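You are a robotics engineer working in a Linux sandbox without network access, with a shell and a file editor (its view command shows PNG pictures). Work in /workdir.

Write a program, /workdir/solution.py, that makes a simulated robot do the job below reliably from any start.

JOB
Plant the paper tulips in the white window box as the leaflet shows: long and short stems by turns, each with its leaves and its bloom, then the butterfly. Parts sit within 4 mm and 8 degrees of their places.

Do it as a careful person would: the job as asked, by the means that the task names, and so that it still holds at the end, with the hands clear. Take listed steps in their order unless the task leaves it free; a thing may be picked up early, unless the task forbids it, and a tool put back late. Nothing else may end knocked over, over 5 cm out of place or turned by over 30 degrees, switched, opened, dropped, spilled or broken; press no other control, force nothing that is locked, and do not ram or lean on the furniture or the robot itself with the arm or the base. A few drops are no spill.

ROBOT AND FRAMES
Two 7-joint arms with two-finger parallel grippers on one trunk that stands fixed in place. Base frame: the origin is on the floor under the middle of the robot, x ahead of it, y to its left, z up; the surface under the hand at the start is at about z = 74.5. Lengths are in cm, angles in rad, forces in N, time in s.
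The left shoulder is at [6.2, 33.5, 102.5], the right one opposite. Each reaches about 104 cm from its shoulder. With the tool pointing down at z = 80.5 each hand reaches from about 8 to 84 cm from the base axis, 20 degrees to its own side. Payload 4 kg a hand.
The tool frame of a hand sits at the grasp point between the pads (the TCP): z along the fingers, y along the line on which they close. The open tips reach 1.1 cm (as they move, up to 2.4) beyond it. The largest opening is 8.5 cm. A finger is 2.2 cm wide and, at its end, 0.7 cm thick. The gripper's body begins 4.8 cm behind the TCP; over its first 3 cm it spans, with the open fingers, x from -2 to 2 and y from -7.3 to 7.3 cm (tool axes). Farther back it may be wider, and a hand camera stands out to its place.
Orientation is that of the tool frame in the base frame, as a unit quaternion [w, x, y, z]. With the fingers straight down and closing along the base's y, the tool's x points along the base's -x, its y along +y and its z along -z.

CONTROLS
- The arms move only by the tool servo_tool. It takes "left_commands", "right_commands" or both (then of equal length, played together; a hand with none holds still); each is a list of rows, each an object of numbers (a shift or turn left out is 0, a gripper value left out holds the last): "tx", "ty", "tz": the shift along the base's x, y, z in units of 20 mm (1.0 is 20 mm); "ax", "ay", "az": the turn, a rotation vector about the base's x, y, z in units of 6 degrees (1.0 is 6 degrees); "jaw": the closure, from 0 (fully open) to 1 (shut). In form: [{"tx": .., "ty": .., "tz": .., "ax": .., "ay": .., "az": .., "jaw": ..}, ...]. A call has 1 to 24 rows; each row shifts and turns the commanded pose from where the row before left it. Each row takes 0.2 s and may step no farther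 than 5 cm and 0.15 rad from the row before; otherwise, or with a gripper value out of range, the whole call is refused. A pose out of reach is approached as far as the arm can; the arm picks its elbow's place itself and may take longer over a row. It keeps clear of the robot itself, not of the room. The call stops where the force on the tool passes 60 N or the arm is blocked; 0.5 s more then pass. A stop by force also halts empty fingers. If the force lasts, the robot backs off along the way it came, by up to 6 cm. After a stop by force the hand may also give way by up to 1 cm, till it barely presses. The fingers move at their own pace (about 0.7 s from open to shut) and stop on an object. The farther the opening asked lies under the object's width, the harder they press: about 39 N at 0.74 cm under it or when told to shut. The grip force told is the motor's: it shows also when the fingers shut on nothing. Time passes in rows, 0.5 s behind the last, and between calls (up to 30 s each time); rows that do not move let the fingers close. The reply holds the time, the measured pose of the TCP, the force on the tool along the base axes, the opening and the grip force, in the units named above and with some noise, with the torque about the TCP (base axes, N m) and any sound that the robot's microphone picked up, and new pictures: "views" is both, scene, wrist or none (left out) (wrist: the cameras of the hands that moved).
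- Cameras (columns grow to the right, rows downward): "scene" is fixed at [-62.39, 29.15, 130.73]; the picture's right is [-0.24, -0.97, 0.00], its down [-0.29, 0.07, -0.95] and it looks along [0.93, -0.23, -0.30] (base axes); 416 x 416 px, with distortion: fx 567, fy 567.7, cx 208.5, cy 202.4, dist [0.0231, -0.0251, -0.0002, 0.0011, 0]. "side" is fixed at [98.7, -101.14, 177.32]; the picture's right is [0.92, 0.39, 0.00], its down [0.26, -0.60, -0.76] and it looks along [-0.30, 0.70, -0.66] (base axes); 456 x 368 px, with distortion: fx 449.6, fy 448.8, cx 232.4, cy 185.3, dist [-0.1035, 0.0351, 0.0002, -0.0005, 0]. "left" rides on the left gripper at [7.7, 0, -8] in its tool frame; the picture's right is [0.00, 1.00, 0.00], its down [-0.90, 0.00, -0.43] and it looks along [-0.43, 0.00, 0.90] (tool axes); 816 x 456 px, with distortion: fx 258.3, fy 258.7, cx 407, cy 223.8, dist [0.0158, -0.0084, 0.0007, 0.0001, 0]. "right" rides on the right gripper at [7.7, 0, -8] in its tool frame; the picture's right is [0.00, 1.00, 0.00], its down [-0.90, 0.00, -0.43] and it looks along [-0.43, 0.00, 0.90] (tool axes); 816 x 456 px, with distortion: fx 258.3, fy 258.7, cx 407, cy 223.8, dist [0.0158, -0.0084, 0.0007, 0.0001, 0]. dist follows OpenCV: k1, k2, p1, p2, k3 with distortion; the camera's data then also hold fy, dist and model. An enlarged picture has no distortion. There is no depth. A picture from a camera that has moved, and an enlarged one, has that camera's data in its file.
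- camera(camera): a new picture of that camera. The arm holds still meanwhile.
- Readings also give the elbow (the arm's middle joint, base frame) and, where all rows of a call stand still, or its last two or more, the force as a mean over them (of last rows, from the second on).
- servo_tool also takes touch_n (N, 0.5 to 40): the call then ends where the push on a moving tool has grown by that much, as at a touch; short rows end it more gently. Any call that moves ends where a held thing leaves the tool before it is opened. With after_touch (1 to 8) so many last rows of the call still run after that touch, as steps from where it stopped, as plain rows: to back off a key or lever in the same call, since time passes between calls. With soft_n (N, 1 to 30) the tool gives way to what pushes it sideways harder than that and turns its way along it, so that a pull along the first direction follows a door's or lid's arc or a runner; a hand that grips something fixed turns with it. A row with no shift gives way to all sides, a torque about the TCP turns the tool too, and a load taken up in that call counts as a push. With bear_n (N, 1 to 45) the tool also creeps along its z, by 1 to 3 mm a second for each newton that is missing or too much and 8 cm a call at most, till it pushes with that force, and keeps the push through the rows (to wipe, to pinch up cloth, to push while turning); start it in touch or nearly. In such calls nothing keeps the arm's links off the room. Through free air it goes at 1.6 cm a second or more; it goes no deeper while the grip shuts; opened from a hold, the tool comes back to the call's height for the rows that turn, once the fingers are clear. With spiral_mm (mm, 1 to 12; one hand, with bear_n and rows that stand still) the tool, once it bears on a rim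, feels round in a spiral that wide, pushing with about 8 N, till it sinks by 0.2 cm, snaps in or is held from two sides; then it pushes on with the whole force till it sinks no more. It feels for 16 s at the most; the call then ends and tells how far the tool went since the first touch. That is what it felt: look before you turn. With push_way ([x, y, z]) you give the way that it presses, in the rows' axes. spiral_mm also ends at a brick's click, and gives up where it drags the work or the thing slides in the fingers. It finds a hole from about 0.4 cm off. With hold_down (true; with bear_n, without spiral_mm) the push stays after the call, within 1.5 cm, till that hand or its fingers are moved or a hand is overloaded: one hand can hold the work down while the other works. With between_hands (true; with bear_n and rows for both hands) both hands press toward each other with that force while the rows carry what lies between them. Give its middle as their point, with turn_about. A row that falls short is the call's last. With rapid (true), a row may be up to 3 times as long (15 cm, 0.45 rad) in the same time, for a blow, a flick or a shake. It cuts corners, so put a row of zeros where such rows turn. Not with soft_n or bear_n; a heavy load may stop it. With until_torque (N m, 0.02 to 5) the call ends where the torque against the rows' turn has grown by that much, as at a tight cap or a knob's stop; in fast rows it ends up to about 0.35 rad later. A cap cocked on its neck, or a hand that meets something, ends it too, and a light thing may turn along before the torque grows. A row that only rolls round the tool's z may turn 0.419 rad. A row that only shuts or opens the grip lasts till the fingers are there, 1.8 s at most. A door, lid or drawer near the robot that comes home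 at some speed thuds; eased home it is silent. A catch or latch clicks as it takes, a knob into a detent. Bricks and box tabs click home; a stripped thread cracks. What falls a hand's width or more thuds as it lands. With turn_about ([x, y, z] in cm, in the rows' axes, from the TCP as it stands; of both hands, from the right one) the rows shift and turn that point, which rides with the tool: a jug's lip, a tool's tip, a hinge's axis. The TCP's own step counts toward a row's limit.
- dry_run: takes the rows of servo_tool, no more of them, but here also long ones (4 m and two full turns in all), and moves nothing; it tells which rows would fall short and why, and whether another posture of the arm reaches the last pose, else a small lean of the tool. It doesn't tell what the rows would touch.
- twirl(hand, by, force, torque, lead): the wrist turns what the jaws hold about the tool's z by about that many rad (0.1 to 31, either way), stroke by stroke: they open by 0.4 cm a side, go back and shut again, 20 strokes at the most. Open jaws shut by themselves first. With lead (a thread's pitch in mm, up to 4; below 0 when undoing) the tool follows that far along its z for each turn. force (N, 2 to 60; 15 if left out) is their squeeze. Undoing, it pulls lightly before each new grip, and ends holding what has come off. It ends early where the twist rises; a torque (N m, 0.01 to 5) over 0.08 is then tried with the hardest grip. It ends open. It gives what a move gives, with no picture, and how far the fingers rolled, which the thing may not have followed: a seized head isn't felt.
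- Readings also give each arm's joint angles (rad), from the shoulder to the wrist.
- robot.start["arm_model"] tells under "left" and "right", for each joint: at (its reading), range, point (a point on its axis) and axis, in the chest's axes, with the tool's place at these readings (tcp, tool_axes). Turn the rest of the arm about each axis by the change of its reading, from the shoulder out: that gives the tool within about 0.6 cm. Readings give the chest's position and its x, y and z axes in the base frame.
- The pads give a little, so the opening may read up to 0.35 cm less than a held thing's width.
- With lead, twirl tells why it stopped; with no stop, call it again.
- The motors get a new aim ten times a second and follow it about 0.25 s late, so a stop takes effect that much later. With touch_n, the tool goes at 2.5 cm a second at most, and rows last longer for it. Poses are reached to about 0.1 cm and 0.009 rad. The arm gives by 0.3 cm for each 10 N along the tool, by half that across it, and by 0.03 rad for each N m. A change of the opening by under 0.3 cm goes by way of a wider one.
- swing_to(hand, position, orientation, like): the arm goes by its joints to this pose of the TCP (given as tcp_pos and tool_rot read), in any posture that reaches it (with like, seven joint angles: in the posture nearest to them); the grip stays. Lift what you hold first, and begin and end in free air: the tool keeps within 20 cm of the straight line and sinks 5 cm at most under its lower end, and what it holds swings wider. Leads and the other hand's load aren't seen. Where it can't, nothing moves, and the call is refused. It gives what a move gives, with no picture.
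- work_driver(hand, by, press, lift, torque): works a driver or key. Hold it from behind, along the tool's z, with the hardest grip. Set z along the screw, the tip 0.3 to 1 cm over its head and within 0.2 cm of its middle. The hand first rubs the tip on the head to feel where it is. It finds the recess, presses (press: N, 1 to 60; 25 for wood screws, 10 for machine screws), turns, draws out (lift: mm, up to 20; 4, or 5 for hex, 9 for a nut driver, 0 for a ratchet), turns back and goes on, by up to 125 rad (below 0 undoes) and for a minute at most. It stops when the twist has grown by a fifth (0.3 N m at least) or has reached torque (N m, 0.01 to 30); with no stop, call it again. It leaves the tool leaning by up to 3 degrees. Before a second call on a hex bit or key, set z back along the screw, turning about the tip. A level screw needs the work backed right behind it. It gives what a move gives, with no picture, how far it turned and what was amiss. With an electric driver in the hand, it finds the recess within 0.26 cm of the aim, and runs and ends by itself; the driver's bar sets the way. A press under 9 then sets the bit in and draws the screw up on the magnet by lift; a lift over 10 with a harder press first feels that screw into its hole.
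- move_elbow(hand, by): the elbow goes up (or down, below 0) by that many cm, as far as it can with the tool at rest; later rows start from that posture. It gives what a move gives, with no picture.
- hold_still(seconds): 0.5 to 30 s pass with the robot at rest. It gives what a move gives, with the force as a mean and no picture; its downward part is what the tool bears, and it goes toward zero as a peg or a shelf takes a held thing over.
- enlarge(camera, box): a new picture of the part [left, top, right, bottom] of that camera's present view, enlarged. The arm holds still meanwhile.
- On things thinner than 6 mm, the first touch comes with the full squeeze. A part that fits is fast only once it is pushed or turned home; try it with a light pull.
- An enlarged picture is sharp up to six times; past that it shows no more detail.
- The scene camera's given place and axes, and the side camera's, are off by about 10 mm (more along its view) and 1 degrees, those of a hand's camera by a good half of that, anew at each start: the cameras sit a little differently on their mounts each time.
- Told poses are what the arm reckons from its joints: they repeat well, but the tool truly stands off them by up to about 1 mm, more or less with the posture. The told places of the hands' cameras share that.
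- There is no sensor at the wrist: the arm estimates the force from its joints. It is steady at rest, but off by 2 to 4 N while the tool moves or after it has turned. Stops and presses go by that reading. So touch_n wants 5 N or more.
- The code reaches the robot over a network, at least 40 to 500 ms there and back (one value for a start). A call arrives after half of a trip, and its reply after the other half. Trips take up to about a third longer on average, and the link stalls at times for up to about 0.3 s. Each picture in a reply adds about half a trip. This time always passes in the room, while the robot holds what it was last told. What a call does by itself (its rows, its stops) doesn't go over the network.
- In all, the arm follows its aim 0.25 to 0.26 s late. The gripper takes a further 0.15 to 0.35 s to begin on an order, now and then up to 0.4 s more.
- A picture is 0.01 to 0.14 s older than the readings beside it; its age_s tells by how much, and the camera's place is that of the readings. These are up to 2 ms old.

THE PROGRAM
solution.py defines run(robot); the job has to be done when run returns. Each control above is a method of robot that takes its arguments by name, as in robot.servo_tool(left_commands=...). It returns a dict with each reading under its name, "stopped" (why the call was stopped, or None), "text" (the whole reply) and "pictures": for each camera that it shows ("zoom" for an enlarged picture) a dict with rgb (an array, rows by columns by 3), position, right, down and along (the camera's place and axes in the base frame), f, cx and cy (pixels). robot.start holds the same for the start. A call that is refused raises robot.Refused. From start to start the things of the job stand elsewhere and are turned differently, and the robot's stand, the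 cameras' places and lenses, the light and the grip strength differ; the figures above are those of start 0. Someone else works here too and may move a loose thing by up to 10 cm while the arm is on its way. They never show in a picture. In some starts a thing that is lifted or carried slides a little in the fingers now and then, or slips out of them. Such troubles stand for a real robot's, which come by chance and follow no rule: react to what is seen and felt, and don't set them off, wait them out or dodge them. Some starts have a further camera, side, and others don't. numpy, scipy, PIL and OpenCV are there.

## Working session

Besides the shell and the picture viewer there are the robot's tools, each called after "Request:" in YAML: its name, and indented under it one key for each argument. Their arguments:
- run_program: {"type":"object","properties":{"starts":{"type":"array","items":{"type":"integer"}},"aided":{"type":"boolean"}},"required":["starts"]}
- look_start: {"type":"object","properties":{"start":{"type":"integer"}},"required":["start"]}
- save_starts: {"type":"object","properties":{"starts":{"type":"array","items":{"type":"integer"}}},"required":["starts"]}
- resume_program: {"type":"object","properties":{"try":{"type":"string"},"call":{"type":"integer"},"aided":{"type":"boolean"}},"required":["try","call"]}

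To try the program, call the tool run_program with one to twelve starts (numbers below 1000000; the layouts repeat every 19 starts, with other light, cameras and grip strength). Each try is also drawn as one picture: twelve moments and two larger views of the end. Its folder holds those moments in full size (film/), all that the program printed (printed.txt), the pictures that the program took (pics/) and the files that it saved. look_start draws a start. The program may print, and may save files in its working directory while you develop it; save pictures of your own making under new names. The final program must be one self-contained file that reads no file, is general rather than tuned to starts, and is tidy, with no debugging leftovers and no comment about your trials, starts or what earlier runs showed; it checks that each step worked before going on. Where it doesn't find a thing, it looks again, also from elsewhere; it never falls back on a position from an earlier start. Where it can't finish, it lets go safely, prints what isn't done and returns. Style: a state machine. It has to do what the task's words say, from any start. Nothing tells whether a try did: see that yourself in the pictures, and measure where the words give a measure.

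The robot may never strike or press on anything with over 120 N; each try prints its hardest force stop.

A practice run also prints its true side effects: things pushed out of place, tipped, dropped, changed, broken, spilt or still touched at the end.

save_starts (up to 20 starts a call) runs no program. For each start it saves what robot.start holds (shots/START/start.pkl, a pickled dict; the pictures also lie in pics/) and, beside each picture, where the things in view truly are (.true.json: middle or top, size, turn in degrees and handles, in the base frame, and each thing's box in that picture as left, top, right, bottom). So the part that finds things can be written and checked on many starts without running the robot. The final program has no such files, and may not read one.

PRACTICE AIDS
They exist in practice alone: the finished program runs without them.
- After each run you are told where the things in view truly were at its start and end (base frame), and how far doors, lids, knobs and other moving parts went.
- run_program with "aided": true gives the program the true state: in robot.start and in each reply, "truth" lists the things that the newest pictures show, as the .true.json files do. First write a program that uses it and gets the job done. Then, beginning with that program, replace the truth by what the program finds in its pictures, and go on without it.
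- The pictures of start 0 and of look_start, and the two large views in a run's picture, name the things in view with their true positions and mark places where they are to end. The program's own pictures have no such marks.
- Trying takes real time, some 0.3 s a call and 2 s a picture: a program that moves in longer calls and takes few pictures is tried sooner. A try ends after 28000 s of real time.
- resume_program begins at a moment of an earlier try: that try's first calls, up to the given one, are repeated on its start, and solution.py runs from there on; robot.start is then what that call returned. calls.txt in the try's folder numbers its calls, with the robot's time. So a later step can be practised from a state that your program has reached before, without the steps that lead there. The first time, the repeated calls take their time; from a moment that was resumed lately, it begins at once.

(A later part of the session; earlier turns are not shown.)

```bash
cd /workdir; ls; ls src; wc -l src/*; cat build.sh; cat src/a_geometry* src/b_robot*
```

```text
build.sh
dev_tail.py
dev_tail1.py
ed.py
lib0.py
mont.py
off.py
pics
runs
shots
solution.py
src
start0
t1.py
t10.py
t11.py
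t12.py
t13.py
t14.py
t15.py
t16.py
t17.py
t18.py
t2.py
t3.py
t4.py
t5.py
t6.py
t7.py
t8.py
t9.py
tmp
tri.py
a_geometry.py
b_robot.py
c_kit.py
d_arm.py
e_view.py
f_box.py
g_fit.py
h_plan.py
i_watch.py
j_job.py
  140 src/a_geometry.py
  134 src/b_robot.py
  245 src/c_kit.py
  214 src/d_arm.py
  103 src/e_view.py
  102 src/f_box.py
  319 src/g_fit.py
  269 src/h_plan.py
  109 src/i_watch.py
  399 src/j_job.py
 2034 total
#!/bin/bash
cd /workdir; cat src/[a-z]_*.py > solution.py
[ "$1" = final ] || cat dev_tail.py >> solution.py
python -c "import ast;ast.parse(open('solution.py').read())"; python -m pyflakes solution.py 2>/dev/null | head; wc -l solution.py
"""Plants the paper tulips in the window box as the leaflet shows.

A state machine finds the box, calibrates the hand camera on its holes and locates every part
by fitting its shape to the pictures. It then fetches, checks and seats one part after another.
Lengths are in cm and poses are 4 x 4 matrices in the base frame, unless a name says otherwise.
"""
from collections import Counter
from dataclasses import dataclass, field
from functools import cached_property, lru_cache
from itertools import chain, combinations, product

import cv2
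import numpy as np
from scipy import ndimage
from scipy.optimize import least_squares
from scipy.spatial import ConvexHull, cKDTree
from scipy.spatial.transform import Rotation

# ---------------------------------------------------------------------------------------------
# Geometry

X, Y, Z = np.eye(3)
SIGNS = np.array(list(product((-1, 1), repeat=3)))


def length(vectors):
    return np.linalg.norm(vectors, axis=-1)


def unit(vectors):
    vectors = np.asarray(vectors, float)
    return vectors / np.maximum(length(vectors), 1e-9)[..., None]


def pose(position=(0, 0, 0), axes=np.eye(3)):
    result = np.eye(4)
    result[:3, :3], result[:3, 3] = axes, position
    return result


def turn(axis, degrees):
    return pose(axes=Rotation.from_rotvec(np.radians(degrees) * np.asarray(axis)).as_matrix())


def frame(position, y, z):
    """The pose with this z axis and the y axis nearest to y."""
    z = unit(z)
    x = unit(np.cross(y, z))
    return pose(position, np.column_stack([x, np.cross(z, x), z]))


def inverse(poses):
    return np.linalg.inv(poses)


def carry(poses, points):
    """Points of a frame, or of each of many frames, in the frame that holds it."""
    points = np.asarray(points, float)
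    if poses.ndim == 2:
        return points @ poses[:3, :3].T + poses[:3, 3]
    return points @ poses[:, :3, :3].transpose(0, 2, 1) + poses[:, None, :3, 3]


def moved(poses, shift):
    result = poses.copy()
    result[..., :3, 3] += shift
    return result


def backed(poses, distance):
    """Tool poses drawn back along the fingers."""
    return moved(poses, -distance * poses[..., :3, 2])


def rotation_between(start, end):
    return Rotation.from_matrix(end[:3, :3] @ start[:3, :3].T).as_rotvec()


def angle_between(first, second):
    trace = (first[..., :3, :3] * second[..., :3, :3]).sum((-1, -2))
    return np.degrees(np.arccos(np.clip((trace - 1) / 2, -1, 1)))


def twisted(start, step, about):
    """A pose after a small shift (step[:3]) and a turn (step[3:]) about a point."""
    axes = Rotation.from_rotvec(step[3:]).as_matrix()
    return pose(about + step[:3] - axes @ about, axes) @ start


def straight_path(stops, pace, swivel=0.12):
    """Poses along straight lines through the stops, the first included."""
    path = [stops[0]]
    for start, end in zip(stops, stops[1:]):
        step = np.r_[end[:3, 3] - start[:3, 3], rotation_between(start, end)]
        count = int(max(1, np.ceil(length(step[:3]) / pace), np.ceil(length(step[3:]) / swivel)))
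        path += [twisted(start, step * (i + 1) / count, start[:3, 3]) for i in range(count)]


def line(start, end, spacing):
    count = int(np.ceil(length(np.subtract(end, start)) / spacing)) + 1
    return np.linspace(start, end, max(count, 2))


def block(low, high, within=np.eye(4)):
    """A box, as its pose and half sizes, from two opposite corners in a frame."""
    low, high = np.array(low, float), np.array(high, float)
    return within @ pose((low + high) / 2), np.abs(high - low) / 2


class Boxes:
    """A set of solid boxes."""

    def __init__(self, blocks):
        self.blocks = list(blocks)
        frames = inverse(np.array([place for place, _ in self.blocks]))
        self.axes = frames[:, :3, :3].transpose(1, 0, 2).reshape(-1, 3).astype(np.float32)
        self.origins = frames[:, :3, 3].T.reshape(-1, 1).astype(np.float32)
        self.halves = np.array([half for _, half in self.blocks], np.float32).T[:, :, None]
        self.corners = np.vstack([carry(place, SIGNS * half) for place, half in self.blocks])

    def local(self, points):
        flat = np.asarray(points, np.float32).reshape(-1, 3)
        return (self.axes @ flat.T + self.origins).reshape(3, len(self.blocks), len(flat))

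    def gap(self, points):
        """Each point's distance from the nearest box, below zero inside one."""
        beyond = np.abs(self.local(points)) - self.halves
        outside = np.sqrt((np.maximum(beyond, 0) ** 2).sum(0))
        return (outside + np.minimum(beyond.max(0), 0)).min(0).reshape(np.shape(points)[:-1])

    def hide(self, eye, points, spare=0.4):
        """Whether a box lies between the eye and each point."""
        start = self.local(eye)
        way = self.local(points) - start + 1e-6
        first, second = (-self.halves - start) / way, (self.halves - start) / way
        enter, leave = np.minimum(first, second).max(0), np.maximum(first, second).min(0)
        return ((enter < leave) & (enter > 0) & (enter < 1 - spare / length(points - eye))).any(0)


# ---------------------------------------------------------------------------------------------
# The robot's build

UPPER_ARM, FOREARM, HAND_LENGTH = 42.08, 31.44, 30.95
SHOULDERS = {"right": np.array([6, -33, 102.48]), "left": np.array([6, 33, 102.48])}
JOINT_SENSE = {"right": np.array([1, 1, -1, 1, -1, 1, -1]), "left": np.array([-1, 1, 1, 1, 1, 1, 1])}
JOINT_LOW = np.array([-3.054, -2.199, -3.054, 0.035, -3.054, -2.042, -3.054])
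JOINT_HIGH = np.array([3.054, 2.199, 3.054, 2.53, 3.054, 2.042, 3.054])
ELBOW_SWIVELS = np.radians(np.arange(-60, 61, 15))
ARM_RADIUS = 5.5
FULL_OPENING = 8.52
PAD_LENGTH, PAD_WIDTH = 3.75, 2.2
CAMERA_MOUNT = frame((7.7, 0, -8), (-0.9026, 0, -0.4305), (-0.4305, 0, 0.9026))


def tip_reach(opening):
    """How far the finger tips reach beyond the TCP at this opening."""
    return np.sqrt(5.75 ** 2 - (opening / 2 - 0.56) ** 2) - 3.3


@lru_cache(maxsize=None)
def hand_shape(opening):
    """The hand as boxes in the tool frame. The first two are the pads."""
    inner, tip = opening / 2, tip_reach(opening)
    crank = 0.8 * (1 - opening / FULL_OPENING)
    rocker = (3.06 + 3.17 * np.cos(crank - 0.12), -8.35 + 3.17 * np.sin(crank - 0.12))
    knuckle = (inner + 2.56, tip - 5.1)

    def link(start, end, half_width, half_thickness):
        start, end = np.r_[0, start], np.r_[0, end]
        half = np.array([half_width, half_thickness, length(end - start) / 2 + 0.4])
        return frame((start + end) / 2, np.cross(end - start, X), end - start), half

    finger = [
        block((-1.1, inner, tip - PAD_LENGTH), (1.1, inner + 0.75, tip)),
        block((-0.8, inner + 0.7, tip - 4.4), (0.8, inner + 1.45, tip - 1.3)),
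        link((inner + 0.8, tip - 4.45), knuckle, 1.35, 0.55),
        link(knuckle, rocker, 1.35, 0.55),
        link((inner + 0.76, tip - 4.45), (1.32, -7.75), 1.95, 0.55),
    ]
    both = [(side @ place, half) for place, half in finger for side in (np.eye(4), turn(Z, 180))]
    return Boxes(both + [
        block((-2, -6.0, -9.6), (2, 6.0, -6.2)),
        block((-3.8, -4.3, -14), (3.8, 4.3, -7.8)),
        block((6.2, -1.4, -12), (9.8, 1.4, -6.6)),
        block((-4.7, -4.8, -19), (9.2, 4.8, -11.8)),
        block((-5.9, -2.5, -14.5), (0, 2.5, -10.6)),
        block((-4.6, -4.6, -HAND_LENGTH - 3), (4.6, 4.6, -14)),
    ])


def arm_frames(side, joints):
    """The tool's pose, and each joint's axis and a point on it."""
    axes, place = np.eye(3), SHOULDERS[side]
    joint_axes, joint_points = np.empty((7, 3)), np.empty((7, 3))
    hand = 1 if side == "right" else -1
    links = ((0, 0), (-1.18, 0), (0, UPPER_ARM), (1.28, 0), (0, FOREARM), (0, 0), (0, HAND_LENGTH))
    for i, (aside, onward) in enumerate(links):
        angle = joints[i] * JOINT_SENSE[side][i]
        c, s = np.cos(angle), np.sin(angle)
        joint_axes[i], joint_points[i] = axes[:, 2 - i % 2] * JOINT_SENSE[side][i], place
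        axes = axes @ ([[c, 0, s], [0, 1, 0], [-s, 0, c]] if i % 2 else [[c, -s, 0], [s, c, 0], [0, 0, 1]])
        place = place + axes @ (0, hand * aside, onward)
    return pose(place, axes * (-1, -1, 1)), joint_axes, joint_points


def joint_strain(joints):
    """How awkward a posture is; without end at the joints' limits."""
    room = np.minimum(joints - JOINT_LOW, JOINT_HIGH - joints)
    near_limit = (np.maximum(0.45 - room, 0) ** 2).sum(-1)
    twist = (joints ** 2 * (0.12, 0, 0.12, 0, 0.1, 0, 0.06)).sum(-1)
    return np.where(room.min(-1) > 0.07, 8 * near_limit + twist, np.inf)


def postures(side, tools, near=None):
    """The best joint angles for each tool pose, with their cost and the elbow's place."""
    def dot(a, b):
        return (a * b).sum(-1)

    def spin(angle, a, b):
        return np.cos(angle)[..., None] * a + np.sin(angle)[..., None] * b

    wrist = (backed(tools, HAND_LENGTH)[:, :3, 3] - SHOULDERS[side])[:, None]
    span, way = length(wrist), unit(wrist)
    along = (UPPER_ARM ** 2 - FOREARM ** 2 + span ** 2) / (2 * span)
    across = np.sqrt(np.maximum(UPPER_ARM ** 2 - along ** 2, 0))
    up = unit(Z - way * way[..., 2:])
    elbow = way * along[..., None] + across[..., None] * spin(ELBOW_SWIVELS, up, np.cross(way, up))
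    upper, fore = unit(elbow), unit(wrist - elbow)
    q1, q2 = np.arctan2(upper[..., 1], upper[..., 0]), np.arccos(upper[..., 2])
    y2 = spin(q1, Y, -X)
    x2 = np.cross(y2, upper)
    q3, q4 = np.arctan2(dot(fore, y2), dot(fore, x2)), np.arccos(np.clip(dot(fore, upper), -1, 1))
    y4 = spin(q3, y2, -x2)
    tool_x, tool_y, tool_z = (tools[:, None, :3, i] for i in range(3))
    q5 = np.arctan2(dot(tool_z, y4), dot(tool_z, np.cross(y4, fore)))
    q6 = np.arccos(np.clip(dot(tool_z, fore), -1, 1))
    q7 = np.arctan2(-dot(tool_y, fore), dot(tool_x, fore))
    branches = []
    for shoulder, hand in product((0, 1), repeat=2):
        flips = np.pi * np.array([shoulder, 0, shoulder, 0, hand, 0, hand])
        angles = np.stack([q1, q2 * (1 - 2 * shoulder), q3, q4, q5, q6 * (1 - 2 * hand), q7], -1)
        branches.append((angles + flips + np.pi) % (2 * np.pi) - np.pi)
    joints = np.concatenate(branches, 1) * JOINT_SENSE[side]
    cost = joint_strain(joints) + np.tile(ELBOW_SWIVELS, 4) ** 2
    if near is not None:
        cost += 0.15 * ((joints - near) ** 2).sum(-1)
    cost[(span[:, 0] >= UPPER_ARM + FOREARM) | (wrist[:, 0, 0] < 12)] = np.inf
    rows, best = np.arange(len(tools)), cost.argmin(1)
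    return joints[rows, best], cost[rows, best], elbow[rows, best % len(ELBOW_SWIVELS)] + SHOULDERS[side]


def follow(side, joints, path):
    """Joint angles and elbow places as the servo follows a path; None if it would fall short."""
    track, elbows = [], []
    for goal in path:
        before = joints
        for _ in range(12):
            tool, axes, points = arm_frames(side, joints)
            error = np.r_[(goal[:3, 3] - tool[:3, 3]) / 100, rotation_between(tool, goal)]
            if length(error * (5, 5, 5, 1, 1, 1)) < 0.003:
                break
            jacobian = np.vstack([np.cross(axes, tool[:3, 3] - points).T / 100, axes.T])
            step = jacobian.T @ np.linalg.solve(jacobian @ jacobian.T + 1e-5 * np.eye(6), error)
            joints = joints + step / max(1, np.abs(step).max() / 0.2)
        else:
            return None
        if np.abs(joints - before).max() > 0.6 or np.isinf(joint_strain(joints)):
            return None
        track.append(joints)
        elbows.append(points[3])
    return np.array(track), np.array(elbows)
```

```bash
cd /workdir; cat src/c_kit* src/d_arm*
```

```text
# ---------------------------------------------------------------------------------------------
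# The kit. Its frame lies on the mat under hole 1, with x along the row and y toward the leaflet.

SURFACE_HEIGHT = 74.5
MAT_THICKNESS = 0.9
SOIL_LEVEL, HOLE_DEPTH, SOCKET_DEPTH = 4.5, 3.5, 2.0
HOLES = np.array([(x, 0, SOIL_LEVEL) for x in (0, 5.5, 11, 16.5, 22, 27.7)])
RACK_LEVEL = 2.65
RACK_HOLES = np.array([(-14, y, RACK_LEVEL) for y in np.arange(-16.5, 9, 5)])
PEGS = [(x, -15) for x in np.arange(-0.5, 28, 7)] + [(40.8, y) for y in np.arange(-17, 10, 6.5)]
MAT = ((-23.3, -22.3, -MAT_THICKNESS), (49.6, 31, 0))
WINDOW_BOX = ((-3.5, -3.5, 0), (30.8, 3.5, SOIL_LEVEL + 0.1))
RACK = ((-15.5, -18.7, 0), (-12.5, 10.7, RACK_LEVEL))
TABLE = ((-24.8, -23.8, -40), (52.2, 34, -MAT_THICKNESS))
NEXT_TABLE = ((52.2, -44, -40), (140, 34, -2.9))
CHEST = ((-20, -47, 0), (17, 47, 74.5))
WALL = ((-200, 34, -75), (200, 80, 150))
CLOTH = (((57.3, 1.5, -3), (80, 16, 7)), ((60, -5, -3), (80, 1.5, 5)))
LEAFLET = ((-7.5, 0, 0), (34.8, 12, 30.5), pose((0, 11, 0)) @ turn(X, -30))
BLOOM_ORDER = ("red", "yellow", "pink", "purple", "orange")


class Shape:
    """A kind of part: its convex pieces, the turns that leave it as it was, a point in its thick,
    and the ways that point down when it rests on a table."""

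    def __init__(self, pieces, symmetries, core, downs):
        self.pieces = [np.array(piece, float) for piece in pieces]
        self.symmetries, self.core = np.array(symmetries), np.array(core)
        self.rests = [inverse(frame((0, 0, 0), X + 2 * Y, -np.array(down))) for down in downs]
        self.corners = np.vstack(self.pieces)
        self.skin = self.sample(0.2)
        self.points = self.thin_out(np.vstack([self.corners, self.skin]), 0.55)
        self.middle = self.skin.mean(0)
        self.radius = length(self.corners - self.middle).max()

    def sample(self, spacing):
        points = []
        for piece in self.pieces:
            for a, b, c in piece[ConvexHull(piece).simplices]:
                points += [line(a, end, spacing) for end in line(b, c, spacing)]
        return self.thin_out(np.vstack(points), spacing)

    @staticmethod
    def thin_out(points, spacing):
        """Some of the points, earlier ones by choice, with none of the rest farther than the spacing."""
        kept, tree = np.ones(len(points), bool), cKDTree(points)
        for i, point in enumerate(points):
            if kept[i]:
                kept[tree.query_ball_point(point, spacing)] = False
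                kept[i] = True
        return points[kept]

    def distance(self, first, second):
        """How far the shape's corners are apart at two places, at most, with its symmetries allowed for."""
        return length(carry(first @ self.symmetries, self.corners) - carry(second, self.corners)).max(1).min()

    def most_like(self, place, other):
        """Of the poses that put the shape at this place, the one that is turned most like the other."""
        alike = place @ self.symmetries
        return alike[angle_between(alike, other).argmin()]


def turns_about_z(count):
    return [turn(Z, 360 * i / count) for i in range(count)]


def round_piece(*rings):
    angles = np.radians(np.arange(0, 360, 22.5))
    return [(r * np.cos(a), r * np.sin(a), z) for r, z in rings for a in angles]


def square_piece(*rings):
    return [(x * half, y * half, z) for half, z in rings for x in (-1, 1) for y in (-1, 1)]


def stem_shape(size):
    rod = round_piece((0.33, 0), (0.5, 0.4), (0.5, size - 0.4), (0.33, size))
    ends = (np.eye(4), pose((0, 0, size)) @ turn(X, 180))
    return Shape([rod], [end @ spin for end in ends for spin in turns_about_z(24)], (0, 0, size / 2), [-Z, X])


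def leaf_shape():
    half = np.array([(0, 3.41, 7.0), (1.3, 1.67, 4.43), (1.03, 1.03, 2.4), (0, 0.92, 0.86)])
    half = np.vstack([half, half + (0, 0.08, -0.03)])
    blades = [half * (x, y, 1) for x in (-1, 1) for y in (-1, 1)]
    sleeve = square_piece((0.88, 0), (1.03, 2.8))
    return Shape([sleeve] + blades, turns_about_z(2), (0, 0, 1.5), [-Z, (1, 0, -0.1), (0, 0.94, -0.35)])


def bloom_shape():
    body = square_piece((0.85, 0), (1.65, 1.15), (1.65, 2.25), (1.55, 3.03))
    bud = square_piece((0.9, 3.03)) + [(0, 0, 4.73)]
    petal = [(1.85, 0, 5.0), (1.55, 1.55, 3.03), (1.55, -1.55, 3.03), (1.65, 0, 2.25), (1.1, 0, 3.03)]
    petals = [carry(spin, petal) for spin in turns_about_z(4)]
    return Shape([body, bud] + petals, turns_about_z(4), (0, 0, 2.2), [-Z, (1, 0, -0.05), Z])


def butterfly_shape():
    stick = round_piece((0.24, 0), (0.4, 0.4), (0.4, 9.85))
    upper = np.array([(0.2, 0.55, 10.32), (2.49, 1.18, 11.77), (2.19, 1.13, 9.6), (0.2, 0.55, 9.3)])
    lower = np.array([(0.2, 0.55, 9.15), (1.8, 1.02, 9.4), (1.89, 1.05, 8.0), (0.71, 0.7, 7.42)])
    wings = [np.vstack([wing, wing + (0, 0.14, 0)]) * (x, 1, 1) for wing in (upper, lower) for x in (-1, 1)]
    return Shape([stick] + wings, [np.eye(4)], (0, 0.8, 9.7), [-Z, (0, 0.99, -0.1), (0.55, -0.83, 0), (-0.55, -0.83, 0)])


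LONG_STEM, SHORT_STEM = stem_shape(16), stem_shape(13)
LEAF, BLOOM, BUTTERFLY = leaf_shape(), bloom_shape(), butterfly_shape()
STEMS = (LONG_STEM, SHORT_STEM)
RODS = (*STEMS, BUTTERFLY)


@dataclass(eq=False)
class Part:
    """One loose part: its place (None when that is unknown), and the sights that bear it out."""
    name: str
    shape: Shape
    colour: str
    place: np.ndarray = None
    sights: list = field(default_factory=list)
    doubted: bool = False

    @property
    def middle(self):
        return carry(self.place, self.shape.middle)

    @property
    def points(self):
        return carry(self.place, self.shape.points)

    def keep(self, sight):
        """Adds a sight, and beyond six drops the one that tells least."""
        self.sights.append(sight)
        if len(self.sights) > 6:
            rays = np.array([sight.view.eye - self.middle for sight in self.sights])
            apart = length(unit(rays)[:, None] - unit(rays)) + 9 * np.eye(len(rays))
            del self.sights[(apart.min(1) / length(rays))[:-1].argmin()]


def kit_parts():
    parts = [Part("long stem", LONG_STEM, "green") for _ in range(3)]
    parts += [Part("short stem", SHORT_STEM, "green") for _ in range(2)]
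    parts += [Part("leaf pair", LEAF, "green") for _ in range(5)]
    parts += [Part(f"{colour} bloom", BLOOM, colour) for colour in BLOOM_ORDER]
    return parts + [Part("butterfly", BUTTERFLY, "blue")]


def fixture_points():
    """The kit's thin and sharp fixtures as points: pegs and upper edges."""
    points = [line((x, y, 0.3), (x, y, 1.8), 0.8) + 0.3 * SIGNS[i] * (1, 1, 0) for x, y in PEGS for i in (0, 2, 4, 6)]
    for low, high, *within in (WINDOW_BOX, RACK, LEAFLET):
        ring = [(low[0], low[1]), (high[0], low[1]), (high[0], high[1]), (low[0], high[1])]
        edges = [line((*a, high[2]), (*b, high[2]), 1.0) for a, b in zip(ring, ring[1:] + ring[:1])]
        points.append(carry(within[0] if within else np.eye(4), np.vstack(edges)))
    return np.vstack(points)


class Obstacles:
    """What a hand has to keep clear of: solid boxes and clouds of points."""

    def __init__(self, blocks, points=()):
        self.solids = Boxes(blocks)
        self.points = np.vstack([np.full((1, 3), 1e3), *points]).astype(np.float32)
        self.tree = cKDTree(self.points)

    def gap(self, points):
        return np.minimum(self.solids.gap(points), self.tree.query(points, distance_upper_bound=9)[0])

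    def hand_gap(self, tools, opening, load=None):
        """The least gap round the hand at each tool pose. A load is given by points in the tool frame.

        The finger tips may come closer to a solid than the rest, so their gap counts fourfold."""
        hand = hand_shape(round(float(opening), 1))
        probes = hand.corners
        if load is not None:
            probes = np.vstack([probes, load])
            hand = Boxes(hand.blocks + [bounding_block(load)])
        weights = np.where(np.arange(len(probes)) < 4 * len(SIGNS), 4, 1)
        gaps = np.empty(len(tools))
        for some in np.array_split(np.arange(len(tools)), len(tools) // 200 + 1):
            gaps[some] = (self.solids.gap(carry(tools[some], probes)) * weights).min(1)
            some = some[gaps[some] > -2]
            gaps[some] = np.minimum(gaps[some], cloud_gap(hand, tools[some], self.points))
        return gaps

    def arm_gap(self, tools, elbows):
        wrists = backed(tools, HAND_LENGTH)[:, None, :3, 3]
        probes = wrists + np.linspace(0, 1, 6)[:, None] * (elbows[:, None] - wrists)
        return self.gap(probes).min(1) - ARM_RADIUS


def bounding_block(points):
    middle = points.mean(0)
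    within = pose(middle, np.linalg.svd(points - middle, full_matrices=False)[2].T)
    local = carry(inverse(within), points)
    return block(local.min(0), local.max(0), within)


def cloud_gap(boxes, tools, points, enough=3.0):
    """The least gap between boxes that ride on the tool and a cloud of points, for each tool pose."""
    local = carry(inverse(tools).astype(np.float32), points)
    near = ((local > boxes.corners.min(0) - enough) & (local < boxes.corners.max(0) + enough)).all(-1)
    gaps = np.full(near.shape, enough, np.float32)
    gaps[near] = boxes.gap(local[near])
    return np.minimum(gaps.min(1), enough)


class Scene:
    """What is known of the table."""

    def __init__(self):
        self.kit = None
        self.parts = kit_parts()

    def located(self, but=()):
        return [part for part in self.parts if part.place is not None and part not in but]

    def missing(self):
        return [part for part in self.parts if part.place is None]

    def fixtures(self):
        """The fixed things as boxes, the mat first."""
        solids = [block(*corners, self.kit) for corners in (MAT, TABLE, NEXT_TABLE, WINDOW_BOX, RACK, WALL, *CLOTH)]
        return solids + [block(*LEAFLET[:2], self.kit @ LEAFLET[2]), block(*CHEST)]

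    def screens(self):
        """The fixed things that can hide a part."""
        solids = self.fixtures()
        return Boxes([solids[1], *solids[3:]])

    def obstacles(self, but=(), keep_above=None, more=()):
        if self.kit is None:
            return Obstacles([block((-200, -200, 0), (200, 200, SURFACE_HEIGHT + 25))])
        solids = self.fixtures()
        if keep_above is not None:
            solids.append(block((TABLE[0][0] - 8, -50, -60), (*NEXT_TABLE[1][:2], keep_above), self.kit))
        return Obstacles(solids, [carry(self.kit, fixture_points()), *(part.points for part in self.located(but)), *more])

    def mouth(self, part, place):
        """The upper end of the hole or stem that a part at this place is in or on, or None."""
        ends = list(carry(self.kit, np.vstack([HOLES, RACK_HOLES])))
        if part.shape not in RODS:
            ends = [carry(stem.place, 2 * stem.shape.core) for stem in self.located() if stem.shape in STEMS]
        ends = [end for end in ends if length((end - place[:3, 3])[:2]) < 0.9 and end[2] > place[2, 3] > self.kit[2, 3] - 0.5]
        return ends[0] if ends and place[2, 2] > 0.95 else None
# ---------------------------------------------------------------------------------------------
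# Moving an arm


class Setback(Exception):
    """A step did not work."""


class NoWay(Setback):
    """The hand finds no clear way to a pose."""


def hand_pose(position, heading, tilt):
    """The tool pose with the fingers down, tilted away from the robot, and the camera on the far side."""
    return moved(turn(Z, heading) @ turn(Y, -tilt) @ turn(X, 180), position)


class Arm:
    def __init__(self, robot, side):
        self.robot, self.side = robot, side
        self.camera_error = np.eye(4)
        self.calibrated = self.parked = False
        self.read(robot.start)
        self.opening = self.width

    @property
    def reluctance(self):
        """The cost of using this arm. The right one does the work wherever it can."""
        return 0 if self.side == "right" else 2 if self.calibrated else 5

    @property
    def lowest(self):
        return carry(self.tool, hand_shape(round(self.width, 1)).corners)[:, 2].min()

    def read(self, reply):
        w, x, y, z = reply[f"{self.side}_tool_rot"]
        self.tool = pose(reply[f"{self.side}_tcp_pos"], Rotation.from_quat([x, y, z, w]).as_matrix())
        self.joints = np.array(reply[f"{self.side}_joint angles"])
        self.width = reply[f"{self.side}_grip_width"]
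        self.force = np.array(reply[f"{self.side}_wrist_force"])
        self.stopped = reply.get("stopped")

    def play(self, rows, **options):
        """Runs servo rows; False if they were stopped."""
        for first in range(0, len(rows), 24):
            try:
                self.read(self.robot.servo_tool(**{f"{self.side}_commands": rows[first:first + 24]}, **options))
            except self.robot.Refused as refusal:
                raise Setback(f"the move was refused ({refusal})")
            if self.stopped:
                return False
        return True

    def jaw(self, opening):
        self.opening = float(np.clip(opening, 0, FULL_OPENING))
        return {"jaw": 1 - self.opening / FULL_OPENING}

    def glide(self, stops, pace=4.0, opening=None, **options):
        """Moves along straight lines through the stops, by pace cm a row."""
        rows = []
        for start, end in zip([self.tool, *stops], stops):
            path = straight_path([start, end], pace, min(0.14, 0.06 * pace))
            shift, swivel = (path[1] - start)[:3, 3] / 2, np.degrees(rotation_between(start, path[1])) / 6
            row = dict(zip(("tx", "ty", "tz", "ax", "ay", "az"), map(float, (*shift, *swivel))))
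            rows += [dict(row) for _ in path[1:]] + [{"tx": 0.0}]
        if opening is not None:
            rows[0].update(self.jaw(opening))
        return self.play(rows[:-1], **options)

    def set_fingers(self, opening):
        self.play([self.jaw(opening), {"tx": 0.0}])

    def sink(self, height, pace, touch):
        """Goes straight down until the TCP is at this height; False if it touches something first."""
        return self.tool[2, 3] < height + 0.03 or self.glide([moved(self.tool, (height - self.tool[2, 3]) * Z)], pace, touch_n=touch)

    def withdraw(self, shift, obstacles):
        """Shifts the hand as far as the way is clear and the joints can follow."""
        path = straight_path([self.tool, moved(self.tool, shift)], 1.5)
        while len(path) > 1 and not (self.path_is_clear(path, obstacles, self.width, None, 0.5, 0)
                                     and follow(self.side, self.joints, path)):
            path = path[:-1]
        if len(path) > 1:
            self.glide([path[-1]], pace=2.0)

    def is_at(self, goal, tolerance=0.6):
        return length((goal - self.tool)[:3, 3]) < tolerance and angle_between(goal, self.tool) < 4 * tolerance

    def settle(self, goal, point, tolerance=0.05):
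        """Trims the pose until a point of the tool frame is where the goal pose puts it."""
        for _ in range(4):
            miss = carry(goal, point) - carry(self.tool, point)
            skew = angle_between(goal, self.tool) > 0.7
            if length(miss * (1, 1, 0.4)) < tolerance and not skew:
                break
            self.glide([goal if skew else moved(self.tool, miss)], pace=1.0)

    def swing(self, goal, joints):
        x, y, z, w = Rotation.from_matrix(goal[:3, :3]).as_quat().tolist()
        try:
            self.read(self.robot.swing_to(hand=self.side, position=goal[:3, 3].tolist(),
                                          orientation=[w, x, y, z], like=joints.tolist()))
        except self.robot.Refused:
            return False
        return not self.stopped

    def posture_for(self, stops):
        """Joint angles at the first stop from which the servo can follow the rest, or None."""
        for near in (self.joints, None):
            for guide in (len(stops) // 2, 0):
                joints, cost, _ = postures(self.side, stops[guide][None], near)
                back = np.isfinite(cost[0]) and follow(self.side, joints[0], straight_path(stops[guide::-1], 2.0))
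                if back and follow(self.side, back[0][-1], straight_path(stops, 2.0)):
                    return back[0][-1]
        return None

    def path_is_clear(self, path, obstacles, opening, load, margin, growth=0.15):
        """Whether the hand keeps the margin, or near the ends as much as it has there."""
        gaps = obstacles.hand_gap(path, opening, load)
        come = np.r_[0, np.cumsum(length(np.diff(path[:, :3, 3], axis=0)) + angle_between(path[1:], path[:-1]) / 5)]
        needed = np.minimum(gaps[0] + growth * come, max(gaps[-1], 0.5) + growth * (come[-1] - come)) - 0.3
        return (gaps >= np.minimum(needed, margin)).all()

    def travel(self, goal, obstacles, opening=None, load=None, then=()):
        """Goes to the goal by a clear way, in a posture that can go on through the poses in then."""
        self.parked = False
        hub = hand_pose((48, 0.4 * SHOULDERS[self.side][1], 114), 0, 10)
        if not (self.reach(goal, obstacles, opening, load, then) or
                self.posture_for([goal, *then]) is not None and not self.is_at(hub)
                and self.reach(hub, obstacles, None, load, ()) and self.reach(goal, obstacles, opening, load, then)):
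            raise NoWay("no clear way")

    def reach(self, goal, obstacles, opening, load, then):
        widest = self.width if opening is None else max(opening, self.width)
        for _ in range(3):
            if not any(self.try_way(way, obstacles, widest, opening, load, then) for way in self.ways_to(goal)):
                break
            if self.stopped:
                raise Setback(f"stopped on the way ({self.stopped})")
            if self.is_at(goal):
                return True
        return False

    def raised(self, tool, height, lean):
        """A tool pose raised to a height, and kept within reach by drawing it in and leaning it."""
        steps = 25 if height > tool[2, 3] else 0
        tool = moved(tool, (height - tool[2, 3]) * Z)
        for _ in range(steps):
            wrist = backed(tool, HAND_LENGTH)[:3, 3] - SHOULDERS[self.side]
            if length(wrist) > UPPER_ARM + FOREARM - 2.5:
                step = np.r_[(lean - 1) * unit(wrist * (1, 1, 0)), 0.05 * lean * np.cross(tool[:3, 2], unit(wrist))]
                tool = twisted(tool, step, tool[:3, 3])
        return tool

    def ways_to(self, goal):
        """Ways from here to the goal, the lowest first: where it leaves, where it arrives, and how."""
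        high = max(self.tool[2, 3], goal[2, 3])
        yield self.tool, goal, goal, "servo"
        for rise, how in [*product((0, 4, 9), ("servo",)), *product((0, 5, 10, 16, 24), ("swing", "servo")),
                          *product((4, 10, 16), ("servo, however the joints end",))]:
            leans = [[self.raised(tool, high + rise, lean) for tool in (self.tool, goal)] for lean in (0.8, 0)]
            for leave, arrive in leans[:1 if np.allclose(*leans) else 2]:
                yield leave, arrive, goal, how

    def try_way(self, way, obstacles, widest, opening, load, then):
        """Takes the way if it is clear and the joints can follow; tells whether it did."""
        leave, arrive, goal, how = way
        if how != "swing":
            path = straight_path([self.tool, leave, arrive, goal], 1.5)
            if not self.path_is_clear(path, obstacles, widest, load, 1.5):
                return False
            onward = straight_path([goal, *then], 2.0)
            track = follow(self.side, self.joints, [*path, *onward])
            if not track or obstacles.arm_gap(np.vstack([path, onward]), track[1]).min() < 1:
                return False
            _, strain, elbow = postures(self.side, goal[None])
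            if how == "servo" and (length(track[1][len(path)] - elbow[0]) > 18 or joint_strain(track[0][len(path)]) > strain[0] + 1):
                return False
            self.glide(self.distinct([leave, arrive, goal]), opening=opening)
            return True
        rising = straight_path([self.tool, leave], 1.5)
        first, last = follow(self.side, self.joints, rising), self.posture_for([arrive, goal, *then])
        if not first or last is None:
            return False
        frames = [arm_frames(self.side, joints) for joints in np.linspace(first[0][-1], last, 40)]
        arc, elbows = np.array([f[0] for f in frames]), np.array([f[2][3] for f in frames])
        path = np.vstack([rising, arc, straight_path([arrive, goal], 1.5)])
        if not self.path_is_clear(path, obstacles, widest, load, 2.5) or obstacles.arm_gap(arc, elbows).min() < 2:
            return False
        if not self.is_at(leave) and not self.glide([leave]):
            return True
        if not self.swing(arrive, last):
            return bool(self.stopped)
        self.glide([goal], opening=opening)
        return True

    def distinct(self, stops):
        """The stops without those that repeat the pose before them."""
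        kept = [end for start, end in zip([self.tool, *stops], stops) if not np.allclose(start, end, atol=0.01)]
        return kept or stops[-1:]

    def photograph(self, points=None):
        """A view of the hand camera: all of it, or enlarged round some points."""
        whole = np.array([816, 456])
        half, middle = whole / 2, whole / 2
        if points is not None:
            local = carry(inverse(self.tool @ CAMERA_MOUNT @ self.camera_error), points)
            pixels = middle + 258 * local[:, :2] / np.maximum(local[:, 2:], 2)
            half = half * np.clip(((np.ptp(pixels, axis=0) + 36) / whole).max(), 0.18, 1)
            middle = np.clip((pixels.min(0) + pixels.max(0)) / 2, half, whole - half)
        box = np.round([*(middle - half), *(middle + half)]).astype(int).tolist()
        return View(self.robot.enlarge(camera=self.side, box=box)["pictures"]["zoom"], self)
```

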